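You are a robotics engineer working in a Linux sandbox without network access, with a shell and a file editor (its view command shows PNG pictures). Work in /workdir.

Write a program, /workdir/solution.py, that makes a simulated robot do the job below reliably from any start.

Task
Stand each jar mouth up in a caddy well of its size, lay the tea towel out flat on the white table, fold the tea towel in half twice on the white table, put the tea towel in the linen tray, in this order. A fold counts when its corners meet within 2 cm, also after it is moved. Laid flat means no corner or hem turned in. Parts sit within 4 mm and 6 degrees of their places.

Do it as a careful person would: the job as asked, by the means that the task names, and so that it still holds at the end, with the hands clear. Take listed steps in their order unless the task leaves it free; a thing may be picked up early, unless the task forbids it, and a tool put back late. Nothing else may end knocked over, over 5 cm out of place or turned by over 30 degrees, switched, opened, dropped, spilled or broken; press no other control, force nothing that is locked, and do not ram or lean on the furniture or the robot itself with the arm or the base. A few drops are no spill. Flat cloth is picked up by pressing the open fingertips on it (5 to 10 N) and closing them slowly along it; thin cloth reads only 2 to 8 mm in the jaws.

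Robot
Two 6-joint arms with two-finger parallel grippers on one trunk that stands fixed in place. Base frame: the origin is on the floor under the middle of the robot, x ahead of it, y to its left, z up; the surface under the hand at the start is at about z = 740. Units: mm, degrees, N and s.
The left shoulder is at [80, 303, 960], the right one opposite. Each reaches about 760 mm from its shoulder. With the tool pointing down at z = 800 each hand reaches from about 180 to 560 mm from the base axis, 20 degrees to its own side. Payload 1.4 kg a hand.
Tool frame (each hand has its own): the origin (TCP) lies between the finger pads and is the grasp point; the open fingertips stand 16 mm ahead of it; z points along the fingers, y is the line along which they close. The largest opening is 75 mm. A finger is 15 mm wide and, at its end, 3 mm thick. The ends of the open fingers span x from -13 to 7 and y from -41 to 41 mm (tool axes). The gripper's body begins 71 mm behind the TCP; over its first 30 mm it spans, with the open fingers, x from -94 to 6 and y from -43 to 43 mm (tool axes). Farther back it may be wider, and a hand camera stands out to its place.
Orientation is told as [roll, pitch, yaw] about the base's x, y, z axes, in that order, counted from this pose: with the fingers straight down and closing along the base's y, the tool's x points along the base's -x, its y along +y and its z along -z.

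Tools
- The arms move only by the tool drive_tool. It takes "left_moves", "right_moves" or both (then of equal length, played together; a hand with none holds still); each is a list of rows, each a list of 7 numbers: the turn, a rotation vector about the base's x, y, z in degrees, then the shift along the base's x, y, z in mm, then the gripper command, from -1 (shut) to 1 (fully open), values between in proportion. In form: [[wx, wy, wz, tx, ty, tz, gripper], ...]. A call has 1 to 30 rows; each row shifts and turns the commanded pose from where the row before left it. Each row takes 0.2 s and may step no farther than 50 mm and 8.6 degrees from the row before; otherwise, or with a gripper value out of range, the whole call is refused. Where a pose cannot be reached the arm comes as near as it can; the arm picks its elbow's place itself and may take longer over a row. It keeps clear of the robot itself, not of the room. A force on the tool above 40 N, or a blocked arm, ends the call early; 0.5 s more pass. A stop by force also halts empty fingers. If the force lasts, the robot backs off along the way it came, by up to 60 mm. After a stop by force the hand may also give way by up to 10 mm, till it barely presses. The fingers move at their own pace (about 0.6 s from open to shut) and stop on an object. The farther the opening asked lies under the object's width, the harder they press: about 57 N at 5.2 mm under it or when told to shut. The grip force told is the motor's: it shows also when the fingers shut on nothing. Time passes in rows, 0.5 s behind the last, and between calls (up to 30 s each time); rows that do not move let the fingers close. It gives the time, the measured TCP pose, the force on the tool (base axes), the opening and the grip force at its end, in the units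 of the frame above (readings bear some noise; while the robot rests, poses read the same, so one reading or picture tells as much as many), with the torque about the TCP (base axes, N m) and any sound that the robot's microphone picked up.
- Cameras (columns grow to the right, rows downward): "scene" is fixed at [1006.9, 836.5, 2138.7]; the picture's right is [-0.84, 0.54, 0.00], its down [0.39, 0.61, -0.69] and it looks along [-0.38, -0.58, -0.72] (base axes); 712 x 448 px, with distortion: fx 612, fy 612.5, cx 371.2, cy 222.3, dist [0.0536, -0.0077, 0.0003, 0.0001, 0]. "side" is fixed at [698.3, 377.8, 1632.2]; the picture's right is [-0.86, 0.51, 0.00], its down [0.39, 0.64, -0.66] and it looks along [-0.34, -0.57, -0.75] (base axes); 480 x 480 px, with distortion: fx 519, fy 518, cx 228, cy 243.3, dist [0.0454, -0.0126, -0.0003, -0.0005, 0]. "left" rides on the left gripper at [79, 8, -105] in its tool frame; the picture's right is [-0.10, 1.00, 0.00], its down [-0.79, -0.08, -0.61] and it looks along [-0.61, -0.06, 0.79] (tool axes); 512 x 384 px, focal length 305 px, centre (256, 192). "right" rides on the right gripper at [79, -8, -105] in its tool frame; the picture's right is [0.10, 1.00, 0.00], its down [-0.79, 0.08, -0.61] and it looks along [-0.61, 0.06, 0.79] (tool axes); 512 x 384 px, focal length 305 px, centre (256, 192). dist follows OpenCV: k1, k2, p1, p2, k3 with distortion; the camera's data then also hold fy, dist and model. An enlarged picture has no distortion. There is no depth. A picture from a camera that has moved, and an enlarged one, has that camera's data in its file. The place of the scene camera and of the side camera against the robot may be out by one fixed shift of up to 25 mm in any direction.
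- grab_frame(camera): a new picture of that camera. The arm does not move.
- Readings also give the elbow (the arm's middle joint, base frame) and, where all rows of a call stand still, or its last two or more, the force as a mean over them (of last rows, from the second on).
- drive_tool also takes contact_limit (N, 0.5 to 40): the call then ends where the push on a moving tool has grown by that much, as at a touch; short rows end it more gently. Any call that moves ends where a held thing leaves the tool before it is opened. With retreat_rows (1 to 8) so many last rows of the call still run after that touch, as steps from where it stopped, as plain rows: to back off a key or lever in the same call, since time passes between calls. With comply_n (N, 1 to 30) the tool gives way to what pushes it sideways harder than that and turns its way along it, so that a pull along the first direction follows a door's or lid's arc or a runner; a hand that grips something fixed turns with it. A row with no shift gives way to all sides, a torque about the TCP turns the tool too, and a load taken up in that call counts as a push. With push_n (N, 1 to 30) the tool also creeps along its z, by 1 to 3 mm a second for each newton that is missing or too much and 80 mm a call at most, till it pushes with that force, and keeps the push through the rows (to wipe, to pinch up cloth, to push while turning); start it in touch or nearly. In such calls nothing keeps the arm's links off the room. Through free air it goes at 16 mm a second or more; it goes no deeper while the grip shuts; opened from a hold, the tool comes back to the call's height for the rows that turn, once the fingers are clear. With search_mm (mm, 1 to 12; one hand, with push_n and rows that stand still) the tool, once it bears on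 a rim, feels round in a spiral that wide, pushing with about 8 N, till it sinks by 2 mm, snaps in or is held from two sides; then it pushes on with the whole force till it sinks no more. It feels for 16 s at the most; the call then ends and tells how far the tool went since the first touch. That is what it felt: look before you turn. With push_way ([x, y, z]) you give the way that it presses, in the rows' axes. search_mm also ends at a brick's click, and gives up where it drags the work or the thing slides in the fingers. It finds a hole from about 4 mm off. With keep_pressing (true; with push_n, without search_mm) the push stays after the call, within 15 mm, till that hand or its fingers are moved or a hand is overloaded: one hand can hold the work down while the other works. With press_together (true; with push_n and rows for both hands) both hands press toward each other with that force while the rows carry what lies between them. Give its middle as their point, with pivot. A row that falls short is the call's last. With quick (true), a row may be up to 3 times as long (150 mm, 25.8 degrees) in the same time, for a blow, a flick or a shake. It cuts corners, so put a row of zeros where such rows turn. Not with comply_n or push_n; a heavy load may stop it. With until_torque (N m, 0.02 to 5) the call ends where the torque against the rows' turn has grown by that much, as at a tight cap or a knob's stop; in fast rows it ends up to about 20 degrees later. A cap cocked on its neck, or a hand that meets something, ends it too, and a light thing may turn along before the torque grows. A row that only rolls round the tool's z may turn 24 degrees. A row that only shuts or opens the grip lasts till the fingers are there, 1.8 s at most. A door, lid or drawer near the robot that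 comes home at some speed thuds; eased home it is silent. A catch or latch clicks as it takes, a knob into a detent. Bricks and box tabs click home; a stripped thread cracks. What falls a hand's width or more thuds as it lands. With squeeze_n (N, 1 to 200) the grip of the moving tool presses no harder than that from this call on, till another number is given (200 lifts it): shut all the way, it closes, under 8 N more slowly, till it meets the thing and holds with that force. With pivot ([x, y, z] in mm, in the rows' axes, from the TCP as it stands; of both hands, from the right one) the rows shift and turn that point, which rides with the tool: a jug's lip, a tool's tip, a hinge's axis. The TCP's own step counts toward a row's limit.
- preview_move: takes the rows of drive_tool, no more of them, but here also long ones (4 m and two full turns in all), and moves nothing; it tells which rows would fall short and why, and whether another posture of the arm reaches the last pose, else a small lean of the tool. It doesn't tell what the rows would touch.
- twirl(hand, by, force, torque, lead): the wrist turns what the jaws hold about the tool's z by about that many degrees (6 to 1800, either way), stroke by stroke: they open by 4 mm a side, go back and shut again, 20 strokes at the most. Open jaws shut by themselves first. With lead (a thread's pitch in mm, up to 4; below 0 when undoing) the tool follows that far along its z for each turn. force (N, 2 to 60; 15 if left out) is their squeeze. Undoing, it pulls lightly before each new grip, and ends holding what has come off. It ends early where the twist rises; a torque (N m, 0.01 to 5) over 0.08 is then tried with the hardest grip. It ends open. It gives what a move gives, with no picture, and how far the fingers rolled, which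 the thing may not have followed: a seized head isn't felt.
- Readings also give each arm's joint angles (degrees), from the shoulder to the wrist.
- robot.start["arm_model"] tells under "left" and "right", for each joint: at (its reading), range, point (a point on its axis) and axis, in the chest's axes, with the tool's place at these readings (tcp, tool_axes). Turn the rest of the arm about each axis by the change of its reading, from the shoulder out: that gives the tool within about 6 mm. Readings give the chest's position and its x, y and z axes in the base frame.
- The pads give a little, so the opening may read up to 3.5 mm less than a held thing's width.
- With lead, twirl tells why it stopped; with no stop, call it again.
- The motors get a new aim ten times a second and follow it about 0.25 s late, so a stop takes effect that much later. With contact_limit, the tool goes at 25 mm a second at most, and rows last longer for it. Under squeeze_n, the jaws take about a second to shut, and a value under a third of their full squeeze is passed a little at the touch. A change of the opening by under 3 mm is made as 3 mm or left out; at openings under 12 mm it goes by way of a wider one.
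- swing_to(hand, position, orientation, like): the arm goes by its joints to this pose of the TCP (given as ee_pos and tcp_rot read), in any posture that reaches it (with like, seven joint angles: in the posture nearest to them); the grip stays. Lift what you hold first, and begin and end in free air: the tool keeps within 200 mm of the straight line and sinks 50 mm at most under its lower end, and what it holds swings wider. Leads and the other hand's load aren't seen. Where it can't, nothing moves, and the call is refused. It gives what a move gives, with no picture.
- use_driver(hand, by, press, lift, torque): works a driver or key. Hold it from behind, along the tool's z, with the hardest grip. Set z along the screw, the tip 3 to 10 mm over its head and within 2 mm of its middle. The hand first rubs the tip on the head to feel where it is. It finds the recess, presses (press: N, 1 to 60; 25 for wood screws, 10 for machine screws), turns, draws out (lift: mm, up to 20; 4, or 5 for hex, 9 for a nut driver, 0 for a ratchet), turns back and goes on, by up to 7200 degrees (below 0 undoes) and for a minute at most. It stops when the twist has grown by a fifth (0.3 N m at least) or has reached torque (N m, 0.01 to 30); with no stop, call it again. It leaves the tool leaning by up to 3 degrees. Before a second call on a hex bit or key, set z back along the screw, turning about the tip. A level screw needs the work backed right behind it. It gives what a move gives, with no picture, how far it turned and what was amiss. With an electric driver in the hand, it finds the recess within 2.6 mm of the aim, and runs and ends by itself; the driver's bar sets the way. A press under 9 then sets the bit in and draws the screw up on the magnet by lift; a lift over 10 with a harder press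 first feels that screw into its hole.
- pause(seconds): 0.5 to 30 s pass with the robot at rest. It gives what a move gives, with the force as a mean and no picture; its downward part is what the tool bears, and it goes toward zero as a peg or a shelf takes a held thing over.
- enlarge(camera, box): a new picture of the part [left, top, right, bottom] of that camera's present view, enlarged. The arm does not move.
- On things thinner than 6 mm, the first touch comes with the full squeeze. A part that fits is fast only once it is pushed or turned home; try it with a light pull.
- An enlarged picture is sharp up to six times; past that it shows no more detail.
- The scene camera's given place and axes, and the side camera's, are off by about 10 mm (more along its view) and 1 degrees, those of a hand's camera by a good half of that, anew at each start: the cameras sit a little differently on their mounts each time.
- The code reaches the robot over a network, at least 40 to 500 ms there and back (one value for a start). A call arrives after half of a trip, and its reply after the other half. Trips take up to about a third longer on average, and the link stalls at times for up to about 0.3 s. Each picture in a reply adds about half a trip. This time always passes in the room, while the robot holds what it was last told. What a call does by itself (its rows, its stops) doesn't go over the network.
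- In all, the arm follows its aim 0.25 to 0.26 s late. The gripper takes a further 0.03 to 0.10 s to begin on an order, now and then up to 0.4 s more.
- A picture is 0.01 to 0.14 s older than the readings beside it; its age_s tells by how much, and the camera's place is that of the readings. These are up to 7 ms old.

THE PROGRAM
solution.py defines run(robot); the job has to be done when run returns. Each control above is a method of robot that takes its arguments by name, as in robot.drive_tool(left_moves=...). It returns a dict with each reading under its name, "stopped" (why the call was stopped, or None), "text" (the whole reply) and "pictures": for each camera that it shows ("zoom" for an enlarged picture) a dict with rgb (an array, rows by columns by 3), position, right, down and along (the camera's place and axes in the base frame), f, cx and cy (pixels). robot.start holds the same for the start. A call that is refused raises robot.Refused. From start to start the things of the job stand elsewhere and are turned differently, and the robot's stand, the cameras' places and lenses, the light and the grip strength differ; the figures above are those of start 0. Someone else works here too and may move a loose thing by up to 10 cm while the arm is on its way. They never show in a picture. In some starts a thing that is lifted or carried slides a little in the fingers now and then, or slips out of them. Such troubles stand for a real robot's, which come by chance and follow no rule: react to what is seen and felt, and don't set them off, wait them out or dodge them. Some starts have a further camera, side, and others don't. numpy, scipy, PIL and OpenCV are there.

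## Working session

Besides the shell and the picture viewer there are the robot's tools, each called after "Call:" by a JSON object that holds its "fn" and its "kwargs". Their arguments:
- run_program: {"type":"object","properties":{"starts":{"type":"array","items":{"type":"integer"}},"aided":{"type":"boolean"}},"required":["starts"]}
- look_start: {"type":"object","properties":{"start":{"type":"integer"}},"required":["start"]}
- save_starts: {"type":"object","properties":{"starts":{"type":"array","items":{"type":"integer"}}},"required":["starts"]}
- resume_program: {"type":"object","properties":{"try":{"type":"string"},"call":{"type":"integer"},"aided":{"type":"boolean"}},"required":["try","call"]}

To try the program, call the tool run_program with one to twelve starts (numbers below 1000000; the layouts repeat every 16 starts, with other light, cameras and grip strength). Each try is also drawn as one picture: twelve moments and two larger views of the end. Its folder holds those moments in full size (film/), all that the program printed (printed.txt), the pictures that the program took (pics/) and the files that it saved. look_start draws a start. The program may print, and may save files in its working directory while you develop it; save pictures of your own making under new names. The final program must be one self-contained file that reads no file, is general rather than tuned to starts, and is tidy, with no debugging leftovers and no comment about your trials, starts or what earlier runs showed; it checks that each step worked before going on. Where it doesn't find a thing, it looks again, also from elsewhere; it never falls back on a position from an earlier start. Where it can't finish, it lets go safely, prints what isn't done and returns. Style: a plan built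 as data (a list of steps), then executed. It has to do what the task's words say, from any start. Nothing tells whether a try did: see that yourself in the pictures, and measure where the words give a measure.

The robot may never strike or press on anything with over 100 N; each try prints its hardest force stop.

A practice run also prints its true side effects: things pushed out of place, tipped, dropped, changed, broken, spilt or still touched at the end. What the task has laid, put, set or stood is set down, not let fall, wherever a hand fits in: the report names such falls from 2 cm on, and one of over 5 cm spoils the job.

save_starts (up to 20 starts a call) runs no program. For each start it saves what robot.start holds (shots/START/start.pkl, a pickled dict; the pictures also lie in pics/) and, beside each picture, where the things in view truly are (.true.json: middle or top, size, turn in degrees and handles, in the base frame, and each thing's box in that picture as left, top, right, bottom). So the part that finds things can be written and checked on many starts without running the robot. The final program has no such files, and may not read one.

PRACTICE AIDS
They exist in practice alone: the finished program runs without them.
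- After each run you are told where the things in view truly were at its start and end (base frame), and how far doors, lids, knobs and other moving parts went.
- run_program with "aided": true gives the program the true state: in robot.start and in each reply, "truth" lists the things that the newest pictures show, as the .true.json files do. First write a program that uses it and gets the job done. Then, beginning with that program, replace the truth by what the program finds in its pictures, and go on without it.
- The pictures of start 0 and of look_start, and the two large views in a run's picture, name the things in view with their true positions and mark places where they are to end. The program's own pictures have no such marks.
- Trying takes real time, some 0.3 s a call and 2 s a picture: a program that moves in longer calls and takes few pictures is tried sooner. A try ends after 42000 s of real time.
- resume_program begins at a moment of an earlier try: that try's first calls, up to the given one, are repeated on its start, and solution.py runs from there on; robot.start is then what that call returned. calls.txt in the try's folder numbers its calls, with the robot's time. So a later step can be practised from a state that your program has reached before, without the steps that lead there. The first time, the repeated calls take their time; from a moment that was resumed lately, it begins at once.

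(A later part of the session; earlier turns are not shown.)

```bash
cd /workdir
cat > /tmp/e.py <<'E'
import sys; sys.path.insert(0,'/workdir/dev')
from ed import *
sub('00_head.py',('''    """A step did not work out; the message says how."""
''','''    """A step did not work out; the message says how."""


class Slip(Trouble):
    """What a hand held has left its fingers."""
'''),('''def attitude(yaw, lean, roll=0.0):
    """Tool axes with the fingers leaning from straight down toward the heading `yaw`."""
    return turn_about(2, yaw) @ turn_about(1, np.pi - np.asarray(lean)) @ turn_about(2, roll)
''','''def left_of(way):
    return np.cross(UP, way)


def tilted(tilt):
    """The rotation that leans an upright axis along a level vector, by as much as that is long."""
    return from_rotvec(left_of(tilt))


def tilt_of(axis):
    return unit(at_height(axis, 0.0)) * np.arccos(np.clip(axis[..., 2:], -1, 1))


def attitude(yaw, lean):
    """Tool axes with the fingers leaning from straight down toward the heading `yaw`."""
    return turn_about(2, yaw) @ turn_about(1, np.pi - np.asarray(lean))
'''))
sub('70_towel_see.py',('''def left_of(way):
    return np.cross(UP, way)


''',''))
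sub('20_rig.py',('''                    raise Trouble(f"a move fell short: {fault}")''','''                    raise (Slip if "left the tool" in fault else Trouble)(f"a move fell short: {fault}")'''))
sub('50_station.py',('''            postures += [q - np.array([0, lift, 0, 0, 0, 0]) * DEG for lift in (15, 30)]
            postures.append(np.concatenate([q[:1], FOLDED[1:]]))
''','''            postures += [q + np.array([swivel * arm.side, -lift, 0, 0, 0, 0]) * DEG
                         for swivel, lift in ((0, 15), (0, 30), (25, 0), (25, 20), (-25, 10))]
            postures += [np.append(q[0] + swivel * arm.side * DEG, FOLDED[1:]) for swivel in (0, 35)]
'''))
between('42_jars_see.py','@dataclass(eq=False)\nclass Jar:','def dark_lines','''@dataclass(eq=False)
class Jar:
    kind: JarKind
    foot: np.ndarray
    well: int = None
    tilt: tuple = (0.0, 0.0, 0.0)

    @property
    def is_upright(self):
        return norm(self.tilt) < 10 * DEG

    def distance(self, points):
        own, half = (points - self.foot) @ tilted(self.tilt), self.kind.height / 2
        return outside_prism(norm(own[..., :2]) - self.kind.radius, abs(own[..., 2] - half) - half)


''')
between('42_jars_see.py','def jar_lines','def square_steps','''def jar_lines(kind, feet, axes, eye, beyond=0.0):
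    """Points on the dark lines that jars show to an eye, or so far beyond them."""
    (lip, lip_radius), (shoulder, shoulder_radius) = kind.rings
    parts = [at_height((lip_radius + beyond) * heading(np.arange(0, 2 * np.pi, np.pi / 14)), lip + beyond),
             at_height((shoulder_radius + beyond) * heading(np.linspace(-1.8, 1.8, 16)), shoulder - beyond)]
    parts += [(kind.radius - 0.8 + beyond) * heading(graze) + np.linspace(4, shoulder, 12)[:, None] * UP
              for graze in (-86 * DEG, 86 * DEG)]
    facing = axes @ turn_about(2, bearing(np.einsum("...i,...ij->...j", eye - feet, axes)))
    return feet[..., None, :] + np.vstack(parts) @ np.swapaxes(facing, -1, -2)


def jar_scores(maps, kind, feet, axes=np.eye(3), beyond=0.0):
    """How well jars in these poses match the dark lines in some views."""
    total = shown = np.zeros(len(feet))
    for view, lines in maps:
        values = sample(lines, view.project(jar_lines(kind, feet, axes, view.position, beyond)))
        total, shown = total + np.nan_to_num(values).mean(axis=1), shown + np.isfinite(values).mean(axis=1)
    return total / (shown + 0.1 + 0.05 * len(maps))


''')
between('42_jars_see.py','def fit_jar','def jar_candidates','''def fit_jar(views, kind, foot):
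    """The upright jar near `foot` that matches the views best, and how far it stands out."""
    maps = [(view, dark_lines(view, foot, 1.0)) for view in views if view.shows(foot + 50 * UP)]
    for reach, step in ((5, 1.5), (1.5, 0.25)):
        feet = foot + square_steps(reach, step)
        foot = feet[jar_scores(maps, kind, feet).argmax()]
    around = jar_scores(maps, kind, foot + 9 * heading(np.arange(0, 2 * np.pi, np.pi / 8)))
    return Jar(kind, foot), jar_scores(maps, kind, foot[None])[0] - around.mean()


def fit_fallen_jar(views, kind, near):
    """The jar near a point, lying or leaning, that matches the views best, and how far it stands out."""
    random, count, half = np.random.default_rng(0), 8000, kind.height / 2
    middles = at_height(near + random.normal(0, 55, (4 * count, 3)), TABLE_Z + kind.radius)
    ways = heading(random.uniform(0, 2 * np.pi, len(middles)))
    ways[::2] = unit(ways[::2] + np.outer(np.tan(np.arcsin(random.random(2 * count))), UP))
    middles[::2, 2] += random.uniform(0, 55, 2 * count)
    for tolerance in (6, 4.5, 3.5, 2.7, 2, 1.5, 1.2, 1):
        maps = [(view, dark_lines(view, near, tolerance)) for view in views if view.shows(near)]
        feet, axes = middles - half * ways, tilted(tilt_of(ways))
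        scores = np.concatenate([jar_scores(maps, kind, feet[part], axes[part])
                                 - jar_scores(maps, kind, feet[part], axes[part], 4 + 1.5 * tolerance)
                                 for part in np.arange(len(feet)).reshape(-1, 2000)])
        order = np.argsort(-scores)
        _, distinct = np.unique(np.hstack([middles, half * ways])[order] // (3 * tolerance), axis=0, return_index=True)
        parents = np.resize(order[np.sort(distinct)[:int(40 * tolerance)]], count)
        spread = tolerance * np.linspace(0, 1.5, count)[:, None]
        middles = middles[parents] + spread * random.normal(size=(count, 3))
        ways = unit(ways[parents] + 1.5 * spread * random.normal(size=(count, 3)) / half)
        ways[:, 2] = np.maximum(ways[:, 2], 0)
        middles[:, 2] = np.maximum(middles[:, 2], TABLE_Z + half * ways[:, 2] + kind.radius * norm(ways[:, :2]))
    return Jar(kind, feet[order[0]], tilt=tilt_of(axes[order[0], :, 2])), scores.max()


''')
sub('55_survey.py',('''            found.append((*fit_jar([view for view in views if view.shows(foot + 50 * UP)], kind, foot, 5, 1.0), kind))''','''            found.append(fit_jar(views, kind, foot))'''))
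E
python3 /tmp/e.py; python3 build.py x_r3.py; cat > dev/t31.py <<'E'
from lg import *
from sol import *
import time,types
exec(open('dev/jr.py').read())
for run,pk,groups,kind,near in(('010_start7','survey',[(115,123),(130,146),(151,165)],0,[260,190,740]),('009_start15','survey',[(116,124),(124,132),(132,140)],1,[438,243,740])):
    st,known=pickle.load(open(f'runs/{run}/{pk}.pk','rb')); V=logviews(run,st); f=truth_map(st,types.SimpleNamespace(known=known))
    for a,b in groups:
        vs=[V[k] for k in V if a<k<b]; print(run,a,b,len(vs),[(f(t['centre']).round(),t['tilt']) for t in vs[0].truth if 'washed' in t['name']])
        for kd in JAR_KINDS: print('  up',[(j.foot[:2].round(),round(float(c),3)) for j,c in(fit_jar(vs,kd,p) for p in jar_candidates(vs,st.room.table,kd))])
        for kd,nr in((kind,near),(1-kind,near),(kind,[400,-100,740])):
            t=time.time(); j,c=fit_fallen_jar(vs,JAR_KINDS[kd],f(nr)); print('  fallen',kd,(j.foot+tilted(j.tilt)[:,2]*j.kind.height/2).round(),(j.tilt/DEG).round(),round(c,3),'%.1fs'%(time.time()-t))
E
ls runs/009_start15; python3 dev/t31.py 2>&1 | dev/c.sh
```

```text
2524 lines
calls.txt
film
film.png
log.pk
out.txt
pics
printed.txt
solution.py
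survey.pk
010_start7 115 123 4 [[435 240 773] 0 [270 231 761] 90 [551 131 787] 0 [442 425 797] 0]
 up [[435 238] 0.149 [ 466 -150] 0.08 [ 467 -196] 0.047 [563 134] 0.044 [466 492] 0.076]
 up [[551 130] 0.155 [451 464] 0.14 [442 421] 0.077 [436 -77] 0.046 [535 107] 0.039]
 fallen 0 [435. 238. 774] [-3. 1. 0] 0.236 4.4s
 fallen 1 [167. 306. 792] [ 16. -61. 0] 0.177 4.4s
 fallen 0 [ 397. -131. 769] [85. 15. 0] 0.296 2.6s
010_start7 130 146 7 [[435 240 773] 0 [270 231 761] 90 [551 131 787] 0 [442 425 797] 0]
 up [[433 237] 0.158 [ 497 -410] 0.025 [ 421 -120] 0.043 [ 166 -604] 0.121 [554 122] 0.047]
 up [[550 130] 0.151 [440 423] 0.089 [456 456] 0.061 [ 142 -579] 0.076 [ 173 -590] 0.072]
 fallen 0 [434. 238. 774] [-2. -1. 0] 0.242 7.7s
 fallen 1 [168. 100. 793] [ 5. -44. 0] 0.119 7.8s
 fallen 0 [478. -36. 767] [-68. -50. 0] 0.158 7.7s
010_start7 151 165 5 [[435 240 773] 0 [270 231 761] 90 [551 131 787] 0 [442 425 797] 0]
 up [[433 238] 0.199 [300 364] 0.11 [244 343] 0.129 [566 129] 0.09 [473 -53] 0.075]
 up [[550 131] 0.177 [469 -36] 0.066 [ 440 -111] 0.066 [508 -20] 0.063 [480 -62] 0.056]
 fallen 0 [179. 190. 823] [ 8. 16. 0] 0.305 2.4s
 fallen 1 [169. 183. 801] [ 9. 17. 0] 0.335 2.3s
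 fallen 0 [489. -54. 794] [-23. 32. 0] 0.317 2.2s
009_start15 116 124 4 [[352 301 783] 0 [216 120 773] 0 [447 236 793] 39 [236 393 797] 0]
 up [[215 121] 0.19 [351 306] 0.059 [337 -99] 0.024 [241 284] 0.026 [190 336] 0.028]
 up [[232 416] 0.091 [433 245] 0.053 [256 80] 0.014 [221 51] 0.02 [281 261] 0.016]
 fallen 1 [446. 236. 794] [-31. 20. 0] 0.169 3.0s
 fallen 0 [351. 303. 785] [ 2. -4. 0] 0.223 2.6s
 fallen 1 [ 409. -107. 799] [-24. 75. 0] 0.0 0.1s
009_start15 124 132 4 [[352 301 783] 0 [216 120 773] 0 [447 236 793] 39 [236 393 797] 0]
 up [[214 119] 0.158 [344 -69] 0.053 [480 247] 0.054 [351 307] 0.08 [ 314 -226] 0.05]
 up [[234 401] 0.13 [429 245] 0.039 [193 220] 0.054 [212 268] 0.03 [204 178] 0.031]
 fallen 1 [568. 327. 773] [-90. -2. 0] 0.253 2.2s
 fallen 0 [527. 314. 774] [-49. -40. 0] 0.272 2.9s
 fallen 1 [ 357. -104. 783] [29. 79. 0] 0.114 2.5s
009_start15 132 140 4 [[352 301 783] 0 [216 120 773] 0 [447 236 793] 39 [236 393 797] 0]
 up [[213 122] 0.154 [353 303] 0.106 [ 344 -110] 0.094 [ 317 -221] 0.05 [ 301 -129] 0.106]
 up [[ 307 -211] 0.061 [438 217] 0.042 [ 313 -117] 0.042 [581 264] 0.031 [ 328 -175] 0.028]
 fallen 1 [481. 207. 805] [-0. 44. 0] 0.164 3.5s
 fallen 0 [349. 300. 797] [ -6. -19. 0] 0.246 3.6s
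 fallen 1 [348. -81. 816] [-9. 29. 0] 0.186 2.5s
```

```bash
cd /workdir; cat > /tmp/e.py <<'E'
import sys; sys.path.insert(0,'/workdir/dev')
from ed import *
between('42_jars_see.py','def jar_lines','def square_steps','''def jar_lines(kind, feet, axes, eye, beyond):
    """Points on five dark lines that jars show to an eye, or so far beyond them."""
    (lip, lip_radius), (shoulder, shoulder_radius), arc = *kind.rings, heading(np.linspace(-1.45, 1.45, 12))
    lines = [at_height(way * (lip_radius + beyond) * arc, lip + beyond) for way in (1, -1)]
    lines += [at_height((shoulder_radius + beyond) * arc, shoulder - beyond)]
    lines += [(kind.radius - 0.8 + beyond) * heading(way * 86 * DEG) + np.linspace(4, shoulder, 12)[:, None] * UP
              for way in (1, -1)]
    facing = axes @ turn_about(2, bearing(np.einsum("...i,...ij->...j", eye - feet, axes)))
    return feet[..., None, :] + np.vstack(lines) @ np.swapaxes(facing, -1, -2)


def jar_scores(maps, kind, feet, axes=np.eye(3), tolerance=1.0):
    """How well all lines of jars in these poses stand out in all of some views."""
    total = shown = np.zeros(len(feet))
    for view, lines in maps:
        on, off = (sample(lines, view.project(jar_lines(kind, feet, axes, view.position, beyond))).reshape(len(feet), 5, -1)
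                   for beyond in (0, 4 + 1.5 * tolerance))
        share, contrast = np.isfinite(on - off).mean(axis=2), np.nan_to_num(on - off).mean(axis=2)
        total = total + np.sqrt(share * np.maximum(contrast, 0)).mean(axis=1)
        shown = shown + share.mean(axis=1)
    return total / (0.6 * shown + 0.4 * len(maps) + 0.1)


''')
sub('42_jars_see.py',('''        foot = feet[jar_scores(maps, kind, feet).argmax()]
    around = jar_scores(maps, kind, foot + 9 * heading(np.arange(0, 2 * np.pi, np.pi / 8)))
    return Jar(kind, foot), jar_scores(maps, kind, foot[None])[0] - around.mean()
''','''        scores = jar_scores(maps, kind, feet)
        foot = feet[scores.argmax()]
    return Jar(kind, foot), scores.max()
'''),('def fit_fallen_jar(views, kind, near):','def fit_fallen_jar(views, kind, near, room):'),
('''        scores = np.concatenate([jar_scores(maps, kind, feet[part], axes[part])
                                 - jar_scores(maps, kind, feet[part], axes[part], 4 + 1.5 * tolerance)
                                 for part in np.arange(len(feet)).reshape(-1, 2000)])
''','''        scores = np.concatenate([jar_scores(maps, kind, feet[part], axes[part], tolerance)
                                 for part in np.arange(len(feet)).reshape(-1, 2000)])
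        scores *= room.free_space(middles) > 5
'''))
E
python3 /tmp/e.py; python3 build.py x_r3.py; cat > dev/t31.py <<'E'
from lg import *
from sol import *
import time,types
exec(open('dev/jr.py').read())
for run,pk,groups,kind,near in(('010_start7','survey',[(115,123),(130,138),(130,146),(151,165)],0,[260,190,740]),('009_start15','survey',[(116,124),(124,132),(132,140),(116,140)],1,[438,243,740])):
    st,known=pickle.load(open(f'runs/{run}/{pk}.pk','rb')); V=logviews(run,st); f=truth_map(st,types.SimpleNamespace(known=known))
    for a,b in groups:
        vs=[V[k] for k in V if a<k<b]; print(run,a,b,[round(v.scale(f(near)),1) for v in vs if v.shows(f(near))],[(f(t['centre']).round(),t['tilt']) for t in vs[0].truth if 'washed' in t['name']])
        st.room.jars=[Jar(JAR_KINDS[t['size'][1]>50],f(t['centre'])-t['size'][2]/2*UP) for t in vs[0].truth if 'washed' in t['name'] and not t['tilt']]
        for kd in JAR_KINDS: print('  up',[(j.foot[:2].round(),round(float(c),2)) for j,c in(fit_jar(vs,kd,p) for p in jar_candidates(vs,st.room.table,kd))])
        for kd,nr in((kind,near),(kind,[400,-100,740])):
            t=time.time(); j,c=fit_fallen_jar(vs,JAR_KINDS[kd],f(nr),st.room); print('  fallen',kd,(j.foot+tilted(j.tilt)[:,2]*j.kind.height/2).round(),(j.tilt/DEG).round(),round(c,3),'%.1fs'%(time.time()-t))
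E
python3 dev/t31.py 2>&1 | dev/c.sh
```

```text
2527 lines
010_start7 115 123 [np.float640.8 np.float640.5 np.float640.8 np.float640.6] [[435 240 773] 0 [270 231 761] 90 [551 131 787] 0 [442 425 797] 0]
 up [[434 238] 0.46 [ 468 -150] 0.22 [ 468 -197] 0.16 [564 134] 0.17 [467 491] 0.29]
 up [[551 130] 0.46 [452 465] 0.44 [441 417] 0.25 [435 -73] 0.18 [534 101] 0.18]
 fallen 0 [446. 275. 763] [26. 86. 0] 0.333 3.2s
 fallen 0 [496. -74. 777] [-19. 48. 0] 0.373 1.8s
010_start7 130 138 [np.float640.7 np.float640.4 np.float640.6] [[435 240 773] 0 [270 231 761] 90 [551 131 787] 0 [442 425 797] 0]
 up [[434 238] 0.53 [ 287 -276] 0.15 [210 289] 0.31 [474 -58] 0.22 [496 -59] 0.24]
 up [[550 130] 0.51 [441 450] 0.35 [ 477 -266] 0.21 [ 471 -242] 0.21 [474 -39] 0.17]
 fallen 0 [269. 229. 761] [19. 88. 0] 0.375 2.6s
 fallen 0 [494. -55. 785] [-19. 34. 0] 0.418 3.3s
010_start7 130 146 [np.float640.7 np.float640.4 np.float640.6 np.float640.4 np.float640.6 np.float640.6 np.float641.0] [[435 240 773] 0 [270 231 761] 90 [551 131 787] 0 [442 425 797] 0]
 up [[433 237] 0.49 [ 494 -406] 0.14 [ 420 -121] 0.21 [ 166 -607] 0.13 [556 120] 0.21]
 up [[550 129] 0.44 [440 422] 0.31 [455 456] 0.24 [ 143 -579] 0.1 [ 171 -591] 0.13]
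 fallen 0 [268. 229. 762] [ -5. -88. 0] 0.353 6.2s
 fallen 0 [479. -36. 766] [-68. -49. 0] 0.363 6.4s
010_start7 151 165 [np.float640.6 np.float640.7] [[435 240 773] 0 [270 231 761] 90 [551 131 787] 0 [442 425 797] 0]
 up [[433 238] 0.51 [303 367] 0.33 [245 342] 0.35 [566 129] 0.27 [472 -52] 0.18]
 up [[550 130] 0.45 [466 -30] 0.15 [ 444 -108] 0.16 [507 -19] 0.16 [482 -55] 0.2]
 fallen 0 [424. 238. 813] [-16. 2. 0] 0.463 2.3s
 fallen 0 [493. -58. 783] [-22. 29. 0] 0.391 2.2s
009_start15 116 124 [np.float640.7 np.float640.6 np.float641.1 np.float640.6] [[352 301 783] 0 [216 120 773] 0 [447 236 793] 39 [236 393 797] 0]
 up [[215 121] 0.48 [351 304] 0.28 [334 -94] 0.16 [240 287] 0.11 [190 333] 0.1]
 up [[233 409] 0.26 [433 243] 0.25 [257 79] 0.07 [228 51] 0.1 [285 266] 0.12]
 fallen 1 [446. 237. 794] [-30. 20. 0] 0.366 3.9s
 fallen 1 [ 409. -107. 799] [-24. 75. 0] 0.0 0.2s
009_start15 124 132 [np.float640.8 np.float640.4 np.float640.7] [[352 301 783] 0 [216 120 773] 0 [447 236 793] 39 [236 393 797] 0]
 up [[214 119] 0.41 [343 -69] 0.23 [479 246] 0.18 [351 304] 0.28 [ 315 -229] 0.2]
 up [[234 402] 0.29 [433 249] 0.18 [192 225] 0.15 [209 268] 0.14 [200 176] 0.14]
 fallen 1 [445. 238. 795] [-35. 19. 0] 0.358 2.7s
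 fallen 1 [ 343. -154. 778] [12. 89. 0] 0.298 2.9s
009_start15 132 140 [np.float640.7 np.float640.4 np.float640.5] [[352 301 783] 0 [216 120 773] 0 [447 236 793] 39 [236 393 797] 0]
 up [[213 121] 0.39 [353 304] 0.24 [ 342 -110] 0.29 [ 314 -221] 0.17 [ 300 -133] 0.23]
 up [[ 307 -211] 0.22 [438 218] 0.17 [ 310 -121] 0.16 [582 260] 0.14 [ 322 -173] 0.15]
 fallen 1 [443. 213. 779] [74. 50. 0] 0.284 2.9s
 fallen 1 [ 366. -131. 778] [-76. 49. 0] 0.349 1.9s
009_start15 116 140 [np.float640.7 np.float640.6 np.float641.1 np.float640.6 np.float640.8 np.float640.4 np.float640.7 np.float640.7 np.float640.4 np.float640.5] [[352 301 783] 0 [216 120 773] 0 [447 236 793] 39 [236 393 797] 0]
 up [[214 121] 0.44 [351 304] 0.27 [ 314 -229] 0.16 [ 300 -136] 0.25 [ 343 -114] 0.22]
 up [[233 407] 0.25 [432 246] 0.21 [ 305 -220] 0.15 [ 336 -211] 0.14 [ 328 -163] 0.15]
 fallen 1 [448. 237. 794] [-35. 17. 0] 0.308 8.5s
 fallen 1 [ 354. -100. 785] [19. 73. 0] 0.29 5.0s
```

```bash
cd /workdir; cat > /tmp/e.py <<'E'
import sys; sys.path.insert(0,'/workdir/dev')
from ed import *
between('42_jars_see.py','def dark_lines','def jar_lines','''def dark_lines(view, point, tolerance, known=()):
    """How much each pixel lies on, or within `tolerance` mm of, a thin dark line near a point.

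    The robot, the towel and some jars that are already known are left out.
    """
    scale, shade = view.scale(point), np.log(blur(view.rgb, 1.5) + 12)
    tint = shade[..., 2] - shade[..., 0]
    blue = cv2.morphologyEx(np.uint8(tint > min(np.median(tint), 0.05) + 0.3), cv2.MORPH_OPEN, disc(4 * scale))
    hidden = cv2.dilate(blue & (tint > 0.12), disc(9 * scale)) | (view.unhidden() == 0)
    for jar in known:
        if view.shows(jar.middle):
            cv2.fillConvexPoly(hidden, cv2.convexHull(view.project(jar.hull).astype(np.int32)), 1)
    shade = np.log(blur(view.rgb, max(0.5, 0.3 * scale)).mean(axis=2) + 20)
    depth = cv2.morphologyEx(shade, cv2.MORPH_BLACKHAT, disc(max(2, 2.2 * scale)))
    depth = np.maximum(depth - 1.5 * np.median(depth), 0)
    lines = blur(depth / (depth + 0.12) * (1 - hidden), max(0.5, tolerance * scale))
    return np.where(hidden, np.float32(np.nan), lines)


''')
sub('42_jars_see.py',('''    def distance(self, points):
        own, half = (points - self.foot) @ tilted(self.tilt), self.kind.height / 2
        return outside_prism(norm(own[..., :2]) - self.kind.radius, abs(own[..., 2] - half) - half)
''','''    @property
    def middle(self):
        return self.foot + tilted(self.tilt)[:, 2] * self.kind.height / 2

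    @property
    def hull(self):
        ring = (self.kind.radius + 3) * heading(np.arange(0, 2 * np.pi, np.pi / 8))
        return self.foot + np.vstack([ring, ring + self.kind.height * UP]) @ tilted(self.tilt).T

    def distance(self, points):
        own = (points - self.middle) @ tilted(self.tilt)
        return outside_prism(norm(own[..., :2]) - self.kind.radius, abs(own[..., 2]) - self.kind.height / 2)
'''),('def fit_fallen_jar(views, kind, near, room):','def fit_fallen_jar(views, room, kind, near, scatter):'),
('random.normal(0, 55, (4 * count, 3))','random.normal(0, scatter, (4 * count, 3))'),
('dark_lines(view, near, tolerance)) for','dark_lines(view, near, tolerance, room.jars)) for'))
sub('/workdir/dev/t31.py',('fit_fallen_jar(vs,JAR_KINDS[kd],f(nr),st.room)','fit_fallen_jar(vs,st.room,JAR_KINDS[kd],f(nr),55)'),("[round(v.scale(f(near)),1) for v in vs if v.shows(f(near))],[(f(t['centre']).round(),t['tilt']) for t in vs[0].truth if 'washed' in t['name']]",""))
E
python3 /tmp/e.py; python3 build.py x_r3.py; python3 dev/t31.py 2>&1 | dev/c.sh
```

```text
2545 lines
010_start7 115 123
 up [[434 238] 0.46 [ 466 -155] 0.19 [ 469 -192] 0.16 [471 -45] 0.11 [564 134] 0.17]
 up [[551 130] 0.46 [452 465] 0.44 [441 417] 0.25 [533 100] 0.17 [441 -71] 0.18]
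 fallen 0 [270. 231. 762] [18. 88. 0] 0.333 4.8s
 fallen 0 [ 468. -154. 775] [-16. 58. 0] 0.359 2.3s
010_start7 130 138
 up [[434 238] 0.53 [ 287 -276] 0.15 [210 289] 0.31 [493 -61] 0.13 [ 491 -282] 0.24]
 up [[550 130] 0.51 [ 477 -266] 0.21 [441 450] 0.35 [472 -40] 0.15 [ 471 -242] 0.21]
 fallen 0 [269. 229. 761] [18. 88. 0] 0.375 2.9s
 fallen 0 [464. -56. 766] [-52. -61. 0] 0.384 3.2s
010_start7 130 146
 up [[433 237] 0.49 [487 -68] 0.15 [ 430 -129] 0.18 [ 473 -121] 0.12 [508 -92] 0.14]
 up [[550 129] 0.43 [440 422] 0.31 [455 456] 0.24 [ 143 -579] 0.09 [ 415 -126] 0.12]
 fallen 0 [268. 229. 762] [ -5. -88. 0] 0.353 5.1s
 fallen 0 [461. -55. 771] [-50. -48. 0] 0.329 5.2s
010_start7 151 165
 up [[433 238] 0.51 [303 367] 0.33 [245 342] 0.35 [566 129] 0.27 [533 -87] 0.16]
 up [[550 130] 0.45 [467 -33] 0.12 [360 382] 0.21 [ 468 -229] 0.15 [431 418] 0.29]
 fallen 0 [269. 229. 761] [19. 88. 0] 0.391 1.6s
 fallen 0 [ 487. -272. 792] [-20. 46. 0] 0.363 2.0s
009_start15 116 124
 up [[215 121] 0.48 [351 304] 0.28 [240 287] 0.11 [190 333] 0.11 [212 354] 0.14]
 up [[233 409] 0.26 [433 243] 0.25 [257 79] 0.07 [228 51] 0.1 [285 266] 0.12]
 fallen 1 [446. 237. 795] [-30. 20. 0] 0.362 4.3s
 fallen 1 [ 409. -107. 799] [-24. 75. 0] 0.0 0.2s
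009_start15 124 132
 up [[214 119] 0.41 [346 -68] 0.12 [351 304] 0.28 [479 246] 0.18 [ 302 -197] 0.14]
 up [[234 402] 0.29 [433 249] 0.18 [192 225] 0.15 [ 320 -144] 0.11 [209 268] 0.14]
 fallen 1 [445. 238. 795] [-35. 18. 0] 0.359 2.2s
 fallen 1 [ 313. -123. 769] [-35. -82. 0] 0.23 2.1s
009_start15 132 140
 up [[213 121] 0.39 [353 304] 0.24 [ 287 -177] 0.09 [ 299 -131] 0.13 [ 313 -191] 0.06]
 up [[ 322 -173] 0.06 [438 218] 0.17 [ 285 -165] 0.04 [582 260] 0.14 [471 265] 0.16]
 fallen 1 [443. 212. 779] [74. 50. 0] 0.283 2.5s
 fallen 1 [360. -93. 771] [-65. 57. 0] 0.258 1.9s
009_start15 116 140
 up [[214 121] 0.44 [ 313 -227] 0.11 [351 304] 0.27 [ 309 -194] 0.09 [ 290 -153] 0.1]
 up [[233 407] 0.25 [432 246] 0.21 [ 320 -144] 0.07 [ 307 -189] 0.1 [ 353 -164] 0.03]
 fallen 1 [448. 237. 794] [-35. 18. 0] 0.307 9.4s
 fallen 1 [ 312. -125. 770] [35. 83. 0] 0.203 4.4s
```

```bash
cd /workdir; cat > /tmp/e.py <<'E'
import sys; sys.path.insert(0,'/workdir/dev')
from ed import *
sub('42_jars_see.py',('''    """How much each pixel lies on, or within `tolerance` mm of, a thin dark line near a point.

    The robot, the towel and some jars that are already known are left out.
    """
    scale, shade = view.scale(point), np.log(blur(view.rgb, 1.5) + 12)
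    tint = shade[..., 2] - shade[..., 0]
    blue = cv2.morphologyEx(np.uint8(tint > min(np.median(tint), 0.05) + 0.3), cv2.MORPH_OPEN, disc(4 * scale))
    hidden = cv2.dilate(blue & (tint > 0.12), disc(9 * scale)) | (view.unhidden() == 0)
''','''    """How much each pixel lies within `tolerance` mm of a thin dark line, known jars aside."""
    scale, hidden = view.scale(point), np.uint8(view.unhidden() == 0)
'''),('scores *= room.free_space(middles) > 5','scores *= (room.free_space(middles) > 5) & (room.from_towel(middles) > 20)'),
('''        ways[:, 2] = np.maximum(ways[:, 2], 0)
''','''        ways[3::4] *= -1
        ways[:, 2] = abs(ways[:, 2])
'''))
sub('00_head.py',('from scipy.optimize import least_squares\n','from scipy.spatial import KDTree\n'))
sub('45_room.py',('''        return norm(points[..., None, :2] - self.towel).min(axis=-1, initial=1e3)
''','''        return KDTree(self.towel).query(points[..., :2])[0]

    def open_table(self, points):
        """How far the bare table reaches round points on it."""
        return np.min([self.free_space(points), self.tray.outside(points), -self.table.outside(points)], axis=0)
'''),('''        for box in (self.caddy, self.tray):
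            if box and box not in ignore:
                gaps.append(outside_prism(box.outside(points), height - box.top))
''','''        if self.caddy and self.caddy not in ignore:
            gaps.append(outside_prism(self.caddy.outside(points), height - CADDY_TOP))
        if self.tray:
            gaps.append(outside_prism(abs(self.tray.outside(points) + 2) - 2, height - TRAY_TOP))
'''))
# planner
between('60_jar_plan.py','GRIP_LEANS, GRIP_YAWS','def well_foot','''GRIP_LEANS, GRIP_YAWS = np.arange(-50, 81, 5) * DEG, np.arange(-104, 105, 8) * DEG
JAR_HOVER, WELL_FLOOR = 65.0, TABLE_Z + 10


@dataclass
class Transfer:
    """How a jar gets to its goal, which is in a well or at a better place on the table."""
    jar: Jar
    goal: Jar
    arm: Arm
    lean: float
    pick_yaw: float
    place_yaw: float
    merit: float


def jar_opening(kind, spare):
    return min(2 * (kind.radius + spare), FULL_OPENING)


def jar_grip(arm, kind, foot, axes, lean):
    """Joint angles that hold a jar by the top of its body, the fingers leaning along its x axis."""
    tip_height = max(kind.shoulder - 26, CADDY_TOP - WELL_FLOOR + 7)
    height = tip_height + FINGERTIP[2] * np.cos(lean) + 3 * abs(np.sin(lean))
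    return arm.inverse(foot + height[..., None] * axes[..., 2], axes @ attitude(0, lean))


''')
s=open('/workdir/src/60_jar_plan.py').read(); i=s.index('def fits')
open('/workdir/src/60_jar_plan.py','w').write(s[:i]+'''def kind_for(well):
    return max((kind for kind in JAR_KINDS if kind.radius < WELL_RADII[well]), key=lambda kind: kind.radius)


class JarPlanner:
    """Chooses the order, wells, arms and grips that keep farthest from everything else."""

    def __init__(self, station):
        self.arms, self.room = station.arms, station.room
        self.grips, self.gaps = cache(self.grips), cache(self.gaps)

    def grips(self, arm, jar):
        """For every lean and yaw of a grip on a jar: the yaws, the arm's balls and its fixed margin."""
        yaws = bearing(jar.foot - arm.base) + GRIP_YAWS * (1 if jar.is_upright else 1.65)
        axes = tilted(jar.tilt) @ turn_about(2, yaws)
        low, high = (jar_grip(arm, jar.kind, jar.foot + rise * UP, axes, GRIP_LEANS[:, None]) for rise in (0, JAR_HOVER))
        opening, in_well = jar_opening(jar.kind, 10), self.room.caddy.outside(jar.foot) < 0
        centres, radii = arm.balls(low, opening)
        slack = np.minimum(arm.slack(low), arm.slack(high)) / DEG
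        margins = [self.room.clearance(arm, low, opening, self.room.jars, lift=28 * in_well) - 5,
                   self.room.clearance(arm, high, opening, self.room.jars) - 5,
                   6 + 2 * (centres[..., 2] - radii - TABLE_Z).min(axis=-1), np.where(slack > 0, 8 + 3 * slack, -50)]
        return yaws, (centres, radii), np.min(margins, axis=0)

    def gaps(self, arm, jar, other):
        centres, radii = self.grips(arm, jar)[1]
        return (other.distance(centres) - radii).min(axis=-1)

    def merits(self, arm, jar, others):
        margin = np.min([self.grips(arm, jar)[2]] + [self.gaps(arm, jar, other) for other in others], axis=0)
        return np.minimum(margin, 12 + margin / 5).clip(max=17) - 2 * GRIP_YAWS ** 2

    def transfer(self, jars, jar, goal):
        options = []
        for arm in self.arms:
            pick, place = (self.merits(arm, end, [other for other in jars if other is not jar]) for end in (jar, goal))
            merit = np.minimum(pick.max(axis=1), place.max(axis=1)) - 4 * abs(GRIP_LEANS - 20 * DEG)
            lean = merit.argmax()
            options.append(Transfer(jar, goal, arm, GRIP_LEANS[lean], self.grips(arm, jar)[0][pick[lean].argmax()],
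                                    self.grips(arm, goal)[0][place[lean].argmax()], merit[lean]))
        return max(options, key=lambda option: option.merit)

    def openings(self, jars, goals):
        """The transfers that bring one of the loose jars to a free well."""
        return [self.transfer(jars, jar, goal) for jar, goal in itertools.product(jars, goals)
                if jar.well is None and goal not in jars and goal.kind is jar.kind]

    @staticmethod
    def after(jars, transfer):
        return [transfer.goal if jar is transfer.jar else jar for jar in jars]

    def best_order(self, jars, goals):
        """The best series of transfers and its cost, which is high where a margin is thin."""
        options = []
        for first in self.openings(jars, goals):
            cost, rest = self.best_order(self.after(jars, first), goals)
            options.append((cost + np.exp(-max(first.merit, -8) / 4) * (1 + 0.01 * len(rest)), [first] + rest))
        return min(options, key=lambda option: option[0], default=(0.0, []))

    def way_round(self, jar, goals):
        """A transfer to the free spot of the table from which a jar best gets to a well."""
        room, spots = self.room, table_points(self.room.table, 80)
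        spots = spots[(room.open_table(spots) > 60) & (room.from_towel(spots) > 50) & (norm(spots - room.caddy.middle) < 450)]

        def merit(first):
            onward = self.openings(self.after(room.jars, first), goals)
            return min(first.merit, max(transfer.merit for transfer in onward if transfer.jar is first.goal))

        return max((self.transfer(room.jars, jar, Jar(jar.kind, spot)) for spot in spots), key=merit, default=None)

    def next_transfer(self):
        room = self.room
        goals = [Jar(kind_for(well), well_foot(room.caddy, well), well) for well in room.free_wells]
        order = self.best_order(room.jars, goals)[1]
        if not order:
            raise Trouble("a jar is not in sight")
        worst = min(order, key=lambda transfer: transfer.merit)
        if worst.merit < 3:
            detour = self.way_round(worst.jar, goals)
            if detour and detour.merit > max(worst.merit, -3):
                return detour
        if order[0].merit < -3:
            raise Trouble(f"no grip on a {order[0].jar.kind.name} jar keeps clear")
        return order[0]


''')
sub('45_room.py',('''    def move_caddy(self, place):''','''    @property
    def free_wells(self):
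        return [well for well in range(len(WELL_PLACES)) if all(jar.well != well for jar in self.jars)]

    def move_caddy(self, place):'''))
sub('62_jar_move.py',
('''        return at_height(well_foot(self.room.caddy, self.plan.well), CADDY_TOP)''','''        return at_height(well_foot(self.room.caddy, self.well), CADDY_TOP)'''),
('''        self.camera = station.cameras[self.arm.name]
''','''        self.camera, self.well = station.cameras[self.arm.name], transfer.goal.well
'''),
('''        tool = from_rotvec(np.cross(tool @ self.axes_in_tool[:, 2], unit(UP + tilt))) @ tool
''','''        tool = tilted(tilt) @ tilted(-tilt_of(tool @ self.axes_in_tool[:, 2])) @ tool
'''),
('''    def gaps(self, joints):
        """Distance from the arm and the held jar to all but the caddy and the tray."""''','''    def gaps(self, joints, *ignore):
        """Distance from the arm to the room, and from the held jar to all but the caddy."""'''),
('''        low = (self.jar, self.room.caddy, self.room.tray)
        return np.minimum(self.station.clearance(self.arm, joints, self.arm.width, low),
                          self.room.free_space(beads, low).min(axis=-1) - self.kind.radius)
''','''        return np.minimum(self.station.clearance(self.arm, joints, self.arm.width, (self.jar, *ignore)),
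                          self.room.free_space(beads, (self.jar, self.room.caddy)).min(axis=-1) - self.kind.radius)
'''),
('''self.jar.foot, turn_about(2, self.plan.pick_yaw)
''','''self.jar.foot, tilted(self.jar.tilt) @ turn_about(2, self.plan.pick_yaw)
        sway = 0 if self.jar.is_upright else 2 * DEG
'''),('foot + rise * UP, self.plan.pick_yaw, self.plan.lean)','foot + rise * UP, axes, self.plan.lean)'),
('foot, _ = self.sight_jar(foot, axes, [5, 5, 2.5, 0, 0, 0])','foot, axes = self.sight_jar(foot, axes, [*(5 - 2.5 * abs(axes[2])), sway, sway, 0])'),
('foot, _ = self.sight_jar(foot, axes, [3, 3, 2, 0, 0, 0])','foot, axes = self.sight_jar(foot, axes, [*(3 - abs(axes[2])), sway, 0, 0])'),
('''        present_yaw = arm.joints[0] + wrap(bearing(np.cross(arm.pose[1][:, 1], UP)) - arm.joints[0])
        direct = np.linspace([*self.foot[:2], present_yaw], [*goal[:2], yaw], 4)
        ways = [direct + np.pad(random.normal(0, spread, (2, 3)) * [1, 1, 0.004], ((1, 1), (0, 0)))
                for spread in np.linspace(0, 130, 150)]
        for z, way in itertools.product((CARRY_Z, CARRY_Z + 45, CARRY_Z + 85), ways):
            way = resample(way, np.arange(4), np.linspace(0, 3, 46))
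            feet = at_height(way, z)
            path = self.holding(feet, way[:, 2])
            gaps = self.gaps(path)
''','''        tilt = tilt_of(arm.pose[1] @ self.axes_in_tool[:, 2])
        present_yaw = arm.joints[0] + wrap(bearing(tilted(-tilt) @ arm.pose[1][:, 1]) - np.pi / 2 - arm.joints[0])
        direct = np.linspace([*self.foot[:2], present_yaw, *tilt], [*goal[:2], yaw, 0, 0, 0], 4)
        scales = [1, 1, 0.004, 0.002 * norm(tilt), 0.002 * norm(tilt), 0]
        ways = [direct + np.pad(random.normal(0, spread, (2, 6)) * scales, ((1, 1), (0, 0)))
                for spread in np.linspace(0, 130, 200)]
        for rise, way in itertools.product((0, 45, 85), ways):
            way = resample(way, np.arange(4), np.linspace(0, 3, 46))
            feet = at_height(way, CARRY_Z + rise + self.kind.radius * np.sin(norm(way[:, 3:])))
            path = self.holding(feet, way[:, 2], way[:, 3:])
            gaps = np.minimum(self.gaps(path), self.room.from_towel(feet) - self.kind.radius + rise)
'''),
('merit = np.minimum(self.gaps(joints), 12','merit = np.minimum(self.gaps(joints, self.room.caddy), 12'),
('''        self.foot_in_tool = None
        self.rig.set_jaws''','''        self.foot_in_tool, self.jar.tilt = None, np.zeros(3)
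        self.rig.set_jaws'''),
('well_foot(self.room.caddy, self.plan.well)','well_foot(self.room.caddy, self.well)'),('self.jar.well = self.plan.well','self.jar.well = self.well'),
('''            if self.plan.well is None:
                self.set_down(self.plan.goal, self.plan.place_yaw)''','''            if self.well is None:
                self.set_down(self.plan.goal.foot, self.plan.place_yaw)'''),
('''                self.set_down(self.jar.foot, self.plan.pick_yaw)
''','''                self.set_down(self.refuge(), self.plan.place_yaw)
'''),
('''    def insert(self):''','''    def refuge(self):
        """The nearest free spot of the table on which the held jar can be stood."""
        spots = table_points(self.room.table, 30)
        joints = self.holding(spots, np.full(len(spots), self.plan.place_yaw))
        margin = np.min([self.gaps(joints), 20 + 5 * self.arm.slack(joints) / DEG,
                         self.room.open_table(spots) - 30, self.room.from_towel(spots) - 30], axis=0)
        return spots[(np.minimum(margin, 25) - 0.02 * norm(spots - self.foot)).argmax()]

    def insert(self):'''),
('''        if sum(jar.well is not None for jar in room.jars) == len(WELL_PLACES):''','''        if not room.free_wells:'''))
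between('55_survey.py','def locate_jars','def locate_caddy','''def missing_kinds(room):
    loose, wanted = [jar.kind for jar in room.jars if jar.well is None], list(map(kind_for, room.free_wells))
    return [kind for kind in JAR_KINDS if loose.count(kind) < wanted.count(kind)]


def locate_jars(station, views, least_score=0.37):
    """Finds the jars that stand on the table; those in wells stay as they are known."""
    room = station.room
    room.jars = [jar for jar in room.jars or () if jar.well is not None]
    room.towel = Towel(room, views).footprint
    found = [fit_jar(views, kind, foot, room.jars) for kind in JAR_KINDS for foot in jar_candidates(views, room, kind)]
    for jar, score in sorted(found, key=lambda candidate: -candidate[1]):
        if score > least_score and room.free_space(jar.foot) > jar.kind.radius - 5 and jar.kind in missing_kinds(room):
            room.jars.append(jar)


''')
between('55_survey.py','def look_for_jars','def survey','''def look_for_fallen_jar(station, kind, near):
    """Looks round a point for a jar in any pose, and then closely at what may be that jar."""
    room = station.room
    for scatter in (55, 10):
        points = at_height(near, TABLE_Z + 30) + square_steps(2 * scatter + 30, scatter + 15)
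        views = station.overlook(station.arms * 2, points, enlarged=True) + station.watch(surroundings(points, 30))
        jar, score = fit_fallen_jar(views, room, kind, near, scatter)
        near = jar.middle
    if score > 0.27:
        wells = [well for well in room.free_wells if kind_for(well) is kind]
        jar.well = next((well for well in wells if jar.is_upright and norm(jar.foot - well_foot(room.caddy, well)) < 8), None)
        room.jars.append(jar)


def look_for_jars(station):
    """Looks for the loose jars around where they were, then all over the table."""
    room, views = station.room, []
    earlier = [jar for jar in room.jars if jar.well is None]
    near = np.array([jar.foot + step for jar in earlier for step in square_steps(100, 100)])
    for points, least_score in ((near, 0.37), (table_points(room.table), 0.34), (table_points(room.table), 0.28)):
        views += station.overlook(station.arms * 2, points if len(points) else table_points(room.table))
        locate_jars(station, views, least_score)
        for jar in earlier:
            if jar.kind in missing_kinds(room) and all(norm(jar.foot - other.foot) > 15 for other in room.jars):
                look_for_fallen_jar(station, jar.kind, jar.foot)
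        if not missing_kinds(room):
            return


''')
sub('55_survey.py',('    if len(station.room.jars) < len(WELL_PLACES):','    if missing_kinds(station.room):'))
sub('42_jars_see.py',('def fit_jar(views, kind, foot):','def fit_jar(views, kind, foot, known):'),('dark_lines(view, foot, 1.0))','dark_lines(view, foot, 1.0, known))'),
('def jar_candidates(views, table, kind, count=5):','def jar_candidates(views, room, kind, count=5):'),('Grid(table.middle, 600, 2), 0.0','Grid(room.table.middle, 600, 2), 0.0'),
('''    score *= table.outside(grid.points) < 100
    peaks = score == cv2.dilate(score, disc(8))
    return at_height(grid.points[peaks][np.argsort(-score[peaks])[:count]], TABLE_Z)
''','''    peaks = (score == cv2.dilate(score, disc(8))) & (score > 0)
    feet = at_height(grid.points[peaks][np.argsort(-score[peaks])], TABLE_Z)
    return feet[(room.table.outside(feet) < 100) & (room.caddy.outside(feet) > 10) & (room.from_towel(feet) > 12)][:count]
'''))
sub('70_towel_see.py',('''        self.middle = self.points.mean(axis=0)
''','''        self.middle, self.footprint = self.points.mean(axis=0), grid.points[::7, ::7][self.mask[::7, ::7] > 0]
'''),('near = towel.points[::60] if','near = towel.footprint if'),('room.towel = near[:, :2]','room.towel = near'))
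sub('/workdir/dev/t14.py',('x.well,x.arm','x.goal.well,x.arm'),('x.jar.foot=x.goal; x.jar.well=x.well','x.jar.foot=x.goal.foot; x.jar.well=x.goal.well; x.jar.tilt=np.zeros(3)'))
sub('/workdir/dev/jr.py',('m.plan.well','m.well'),('t.well,t.arm','t.goal.well,t.arm'),("[(j.kind.name,j.foot.round(),j.well) for j in st.room.jars])","[(j.kind.name,j.foot.round(),j.well,(np.array(j.tilt)/DEG).round()) for j in st.room.jars])\n    trace('fit_fallen_jar',lambda r,*a:(r[0].middle.round(),(r[0].tilt/DEG).round(),round(r[1],2),[(truth_map(st,robot)(t['centre']).round(),t['tilt']) for t in robot.thing('washed') if t['tilt']>5]))"))
E
python3 /tmp/e.py; python3 build.py x_r3.py; grep -n "least_squares\|fits(" dev/sol.py; cat > dev/t32.py <<'E'
from t14 import *
rng=np.random.default_rng(1)
for s in (2,3,7,11,13,15):
    try: st=fake_station(s)
    except Exception as e: print(s,'no truth',e); continue
    print(s,*[x[1] for x in sim(st)]); out=[]
    while len(out)<10:
        st=fake_station(s); st.arms[1].read=FOLDED-[1,0,0,0,0,0]; j=st.room.jars[rng.integers(4)]; w=heading(rng.uniform(0,7))
        mid=at_height(j.foot+rng.uniform(0,.6)*(st.room.caddy.middle-j.foot)+rng.normal(0,20,3),740+j.kind.radius); j.foot=mid-w*j.kind.height/2; j.tilt=w*np.pi/2
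        if st.room.free_space(j.hull,[j]).min()<0: continue
        p=JarPlanner(st); res=''
        for k in range(6):
            try: x=JarPlanner(st).next_transfer()
            except Trouble as e: res='FAIL r%.0f h%.0f gap%.0f'%(norm((mid-st.arms[0].base)[:2]),wrap(bearing(w)-bearing(mid-st.arms[0].base))/DEG,st.room.free_space(j.hull,[j]).min()); break
            if x.jar is j:
                m=JarMove(st,x); ax=tilted(j.tilt)@turn_about(2,x.pick_yaw); a=x.arm; st.rig.other(a).read=FOLDED-[a.side,0,0,0,0,0]; a.read=a.to_read(jar_grip(a,j.kind,j.foot,ax,x.lean),a.sense); P,T=a.pose; m.foot_in_tool=(j.foot-P)@T; m.axes_in_tool=T.T@ax
                zs=[]; st.rig.follow=lambda paths,*aa,**k:zs.append(a.forward(paths[a][-1])[0][2]); st.rig.settle=lambda *a,**k:0
                try: m.carry(x.goal.foot if x.goal.well is None else m.lookout(),x.place_yaw); r='z%.0f'%zs[-1]
                except Trouble: r='NOWAY'
                res='%d:%s l%.0f m%.0f %s'%(k,x.goal.well,x.lean/DEG,x.merit,r); break
            x.jar.foot=x.goal.foot; x.jar.well=x.goal.well
        out.append(res)
    print('    ',' | '.join(out))
E
time python3 dev/t32.py
```

```text
2580 lines
2 s[615 170]>0 l l25 y-13/6 m17 | l[714 223]>2 l l50 y-7/-32 m14 | l[373 167]>3 l l-5 y-23/2 m14 | s[284 156]>1 l l10 y-65/-1 m16 |
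     2:1 l55 m2 z831 | FAIL r583 h-24 gap72 | 1:3 l-50 m1 z847 | FAIL r249 h43 gap2 | 1:1 l-45 m4 z832 | 2:3 l65 m-2 z843 | FAIL r274 h-135 gap62 | 2:1 l60 m-2 z830 | FAIL r456 h14 gap67 | 1:1 l-50 m4 NOWAY
3 l[567 248]>3 l l20 y-30/20 m17 | s[707 265]>1 l l45 y5/31 m15 | s[464 206]>0 l l20 y-13/6 m17 | l[391  79]>2 l l20 y-34/9 m17 |
     FAIL r598 h-1 gap31 | FAIL r386 h95 gap3 | FAIL r361 h115 gap39 | FAIL r599 h-96 gap45 | FAIL r455 h143 gap6 | FAIL r604 h30 gap30 | 1:0 l-50 m0 z832 | 3:3 l60 m10 z845 | 0:2 l60 m11 z845 | 1:0 l-45 m3 z832
7 l[334  50]>3 l l20 y-42/17 m17 | s[265 150]>0 l l-20 y-36/11 m14 | s[442 229]>1 l l10 y-11/46 m16 | l[555 117]>2 l l20 y-20/15 m17 |
     FAIL r351 h59 gap10 | FAIL r398 h158 gap12 | FAIL r247 h158 gap26 | 1:0 l-45 m2 z832 | FAIL r341 h85 gap16 | 1:0 l-50 m5 z832 | 2:2 l60 m9 z845 | FAIL r266 h-108 gap85 | 1:1 l55 m3 z831 | FAIL r378 h25 gap104
11 l[483 574]>3 l l40 y41/41 m16 | s[590 592]>0 l l35 y29/60 m16 | s[389 367]>1 l l20 y12/6 m16 | l[337 562]>2 l l30 y43/15 m15 |
     FAIL r361 h12 gap98 | FAIL r442 h-12 gap79 | FAIL r314 h0 gap157 | 2:3 l60 m4 z845 | 0:None l-45 m8 z847 | FAIL r598 h124 gap11 | FAIL r462 h-8 gap3 | FAIL r596 h15 gap12 | 0:None l-45 m8 z847 | 3:0 l-45 m3 z832
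13 l[427 -33]>3 r l45 y36/-9 m15 | s[ 547 -184]>0 r l30 y21/34 m16 | l[ 275 -242]>2 l l55 y-84/-18 m14 | s[ 411 -172]>1 l l35 y-53/-47 m16 |
     0:None l-45 m4 z832 | 2:2 l60 m12 z845 | FAIL r682 h64 gap48 | 3:0 l55 m-0 z831 | 2:3 l60 m6 z845 | FAIL r687 h-6 gap23 | 1:None l-45 m5 z832 | FAIL r712 h19 gap41 | FAIL r665 h107 gap22 | 2:3 l55 m6 z846
15 s[307 114]>1 l l20 y-61/9 m17 | l[233  26]>3 l l-20 y-26/28 m13 | l[560 179]>2 l l20 y-14/-61 m14 | s[216 122]>0 l l-35 y-1/-70 m10 |
     FAIL r293 h64 gap5 | FAIL r246 h-23 gap8 | FAIL r222 h150 gap55 | 1:2 l65 m-2 z843 | FAIL r189 h132 gap41 | FAIL r215 h-26 gap54 | FAIL r309 h61 gap54 | FAIL r245 h102 gap22 | FAIL r199 h-151 gap55 | 1:3 l-45 m7 NOWAY
real	4m26.068s
user	4m24.873s
sys	0m1.288s
```

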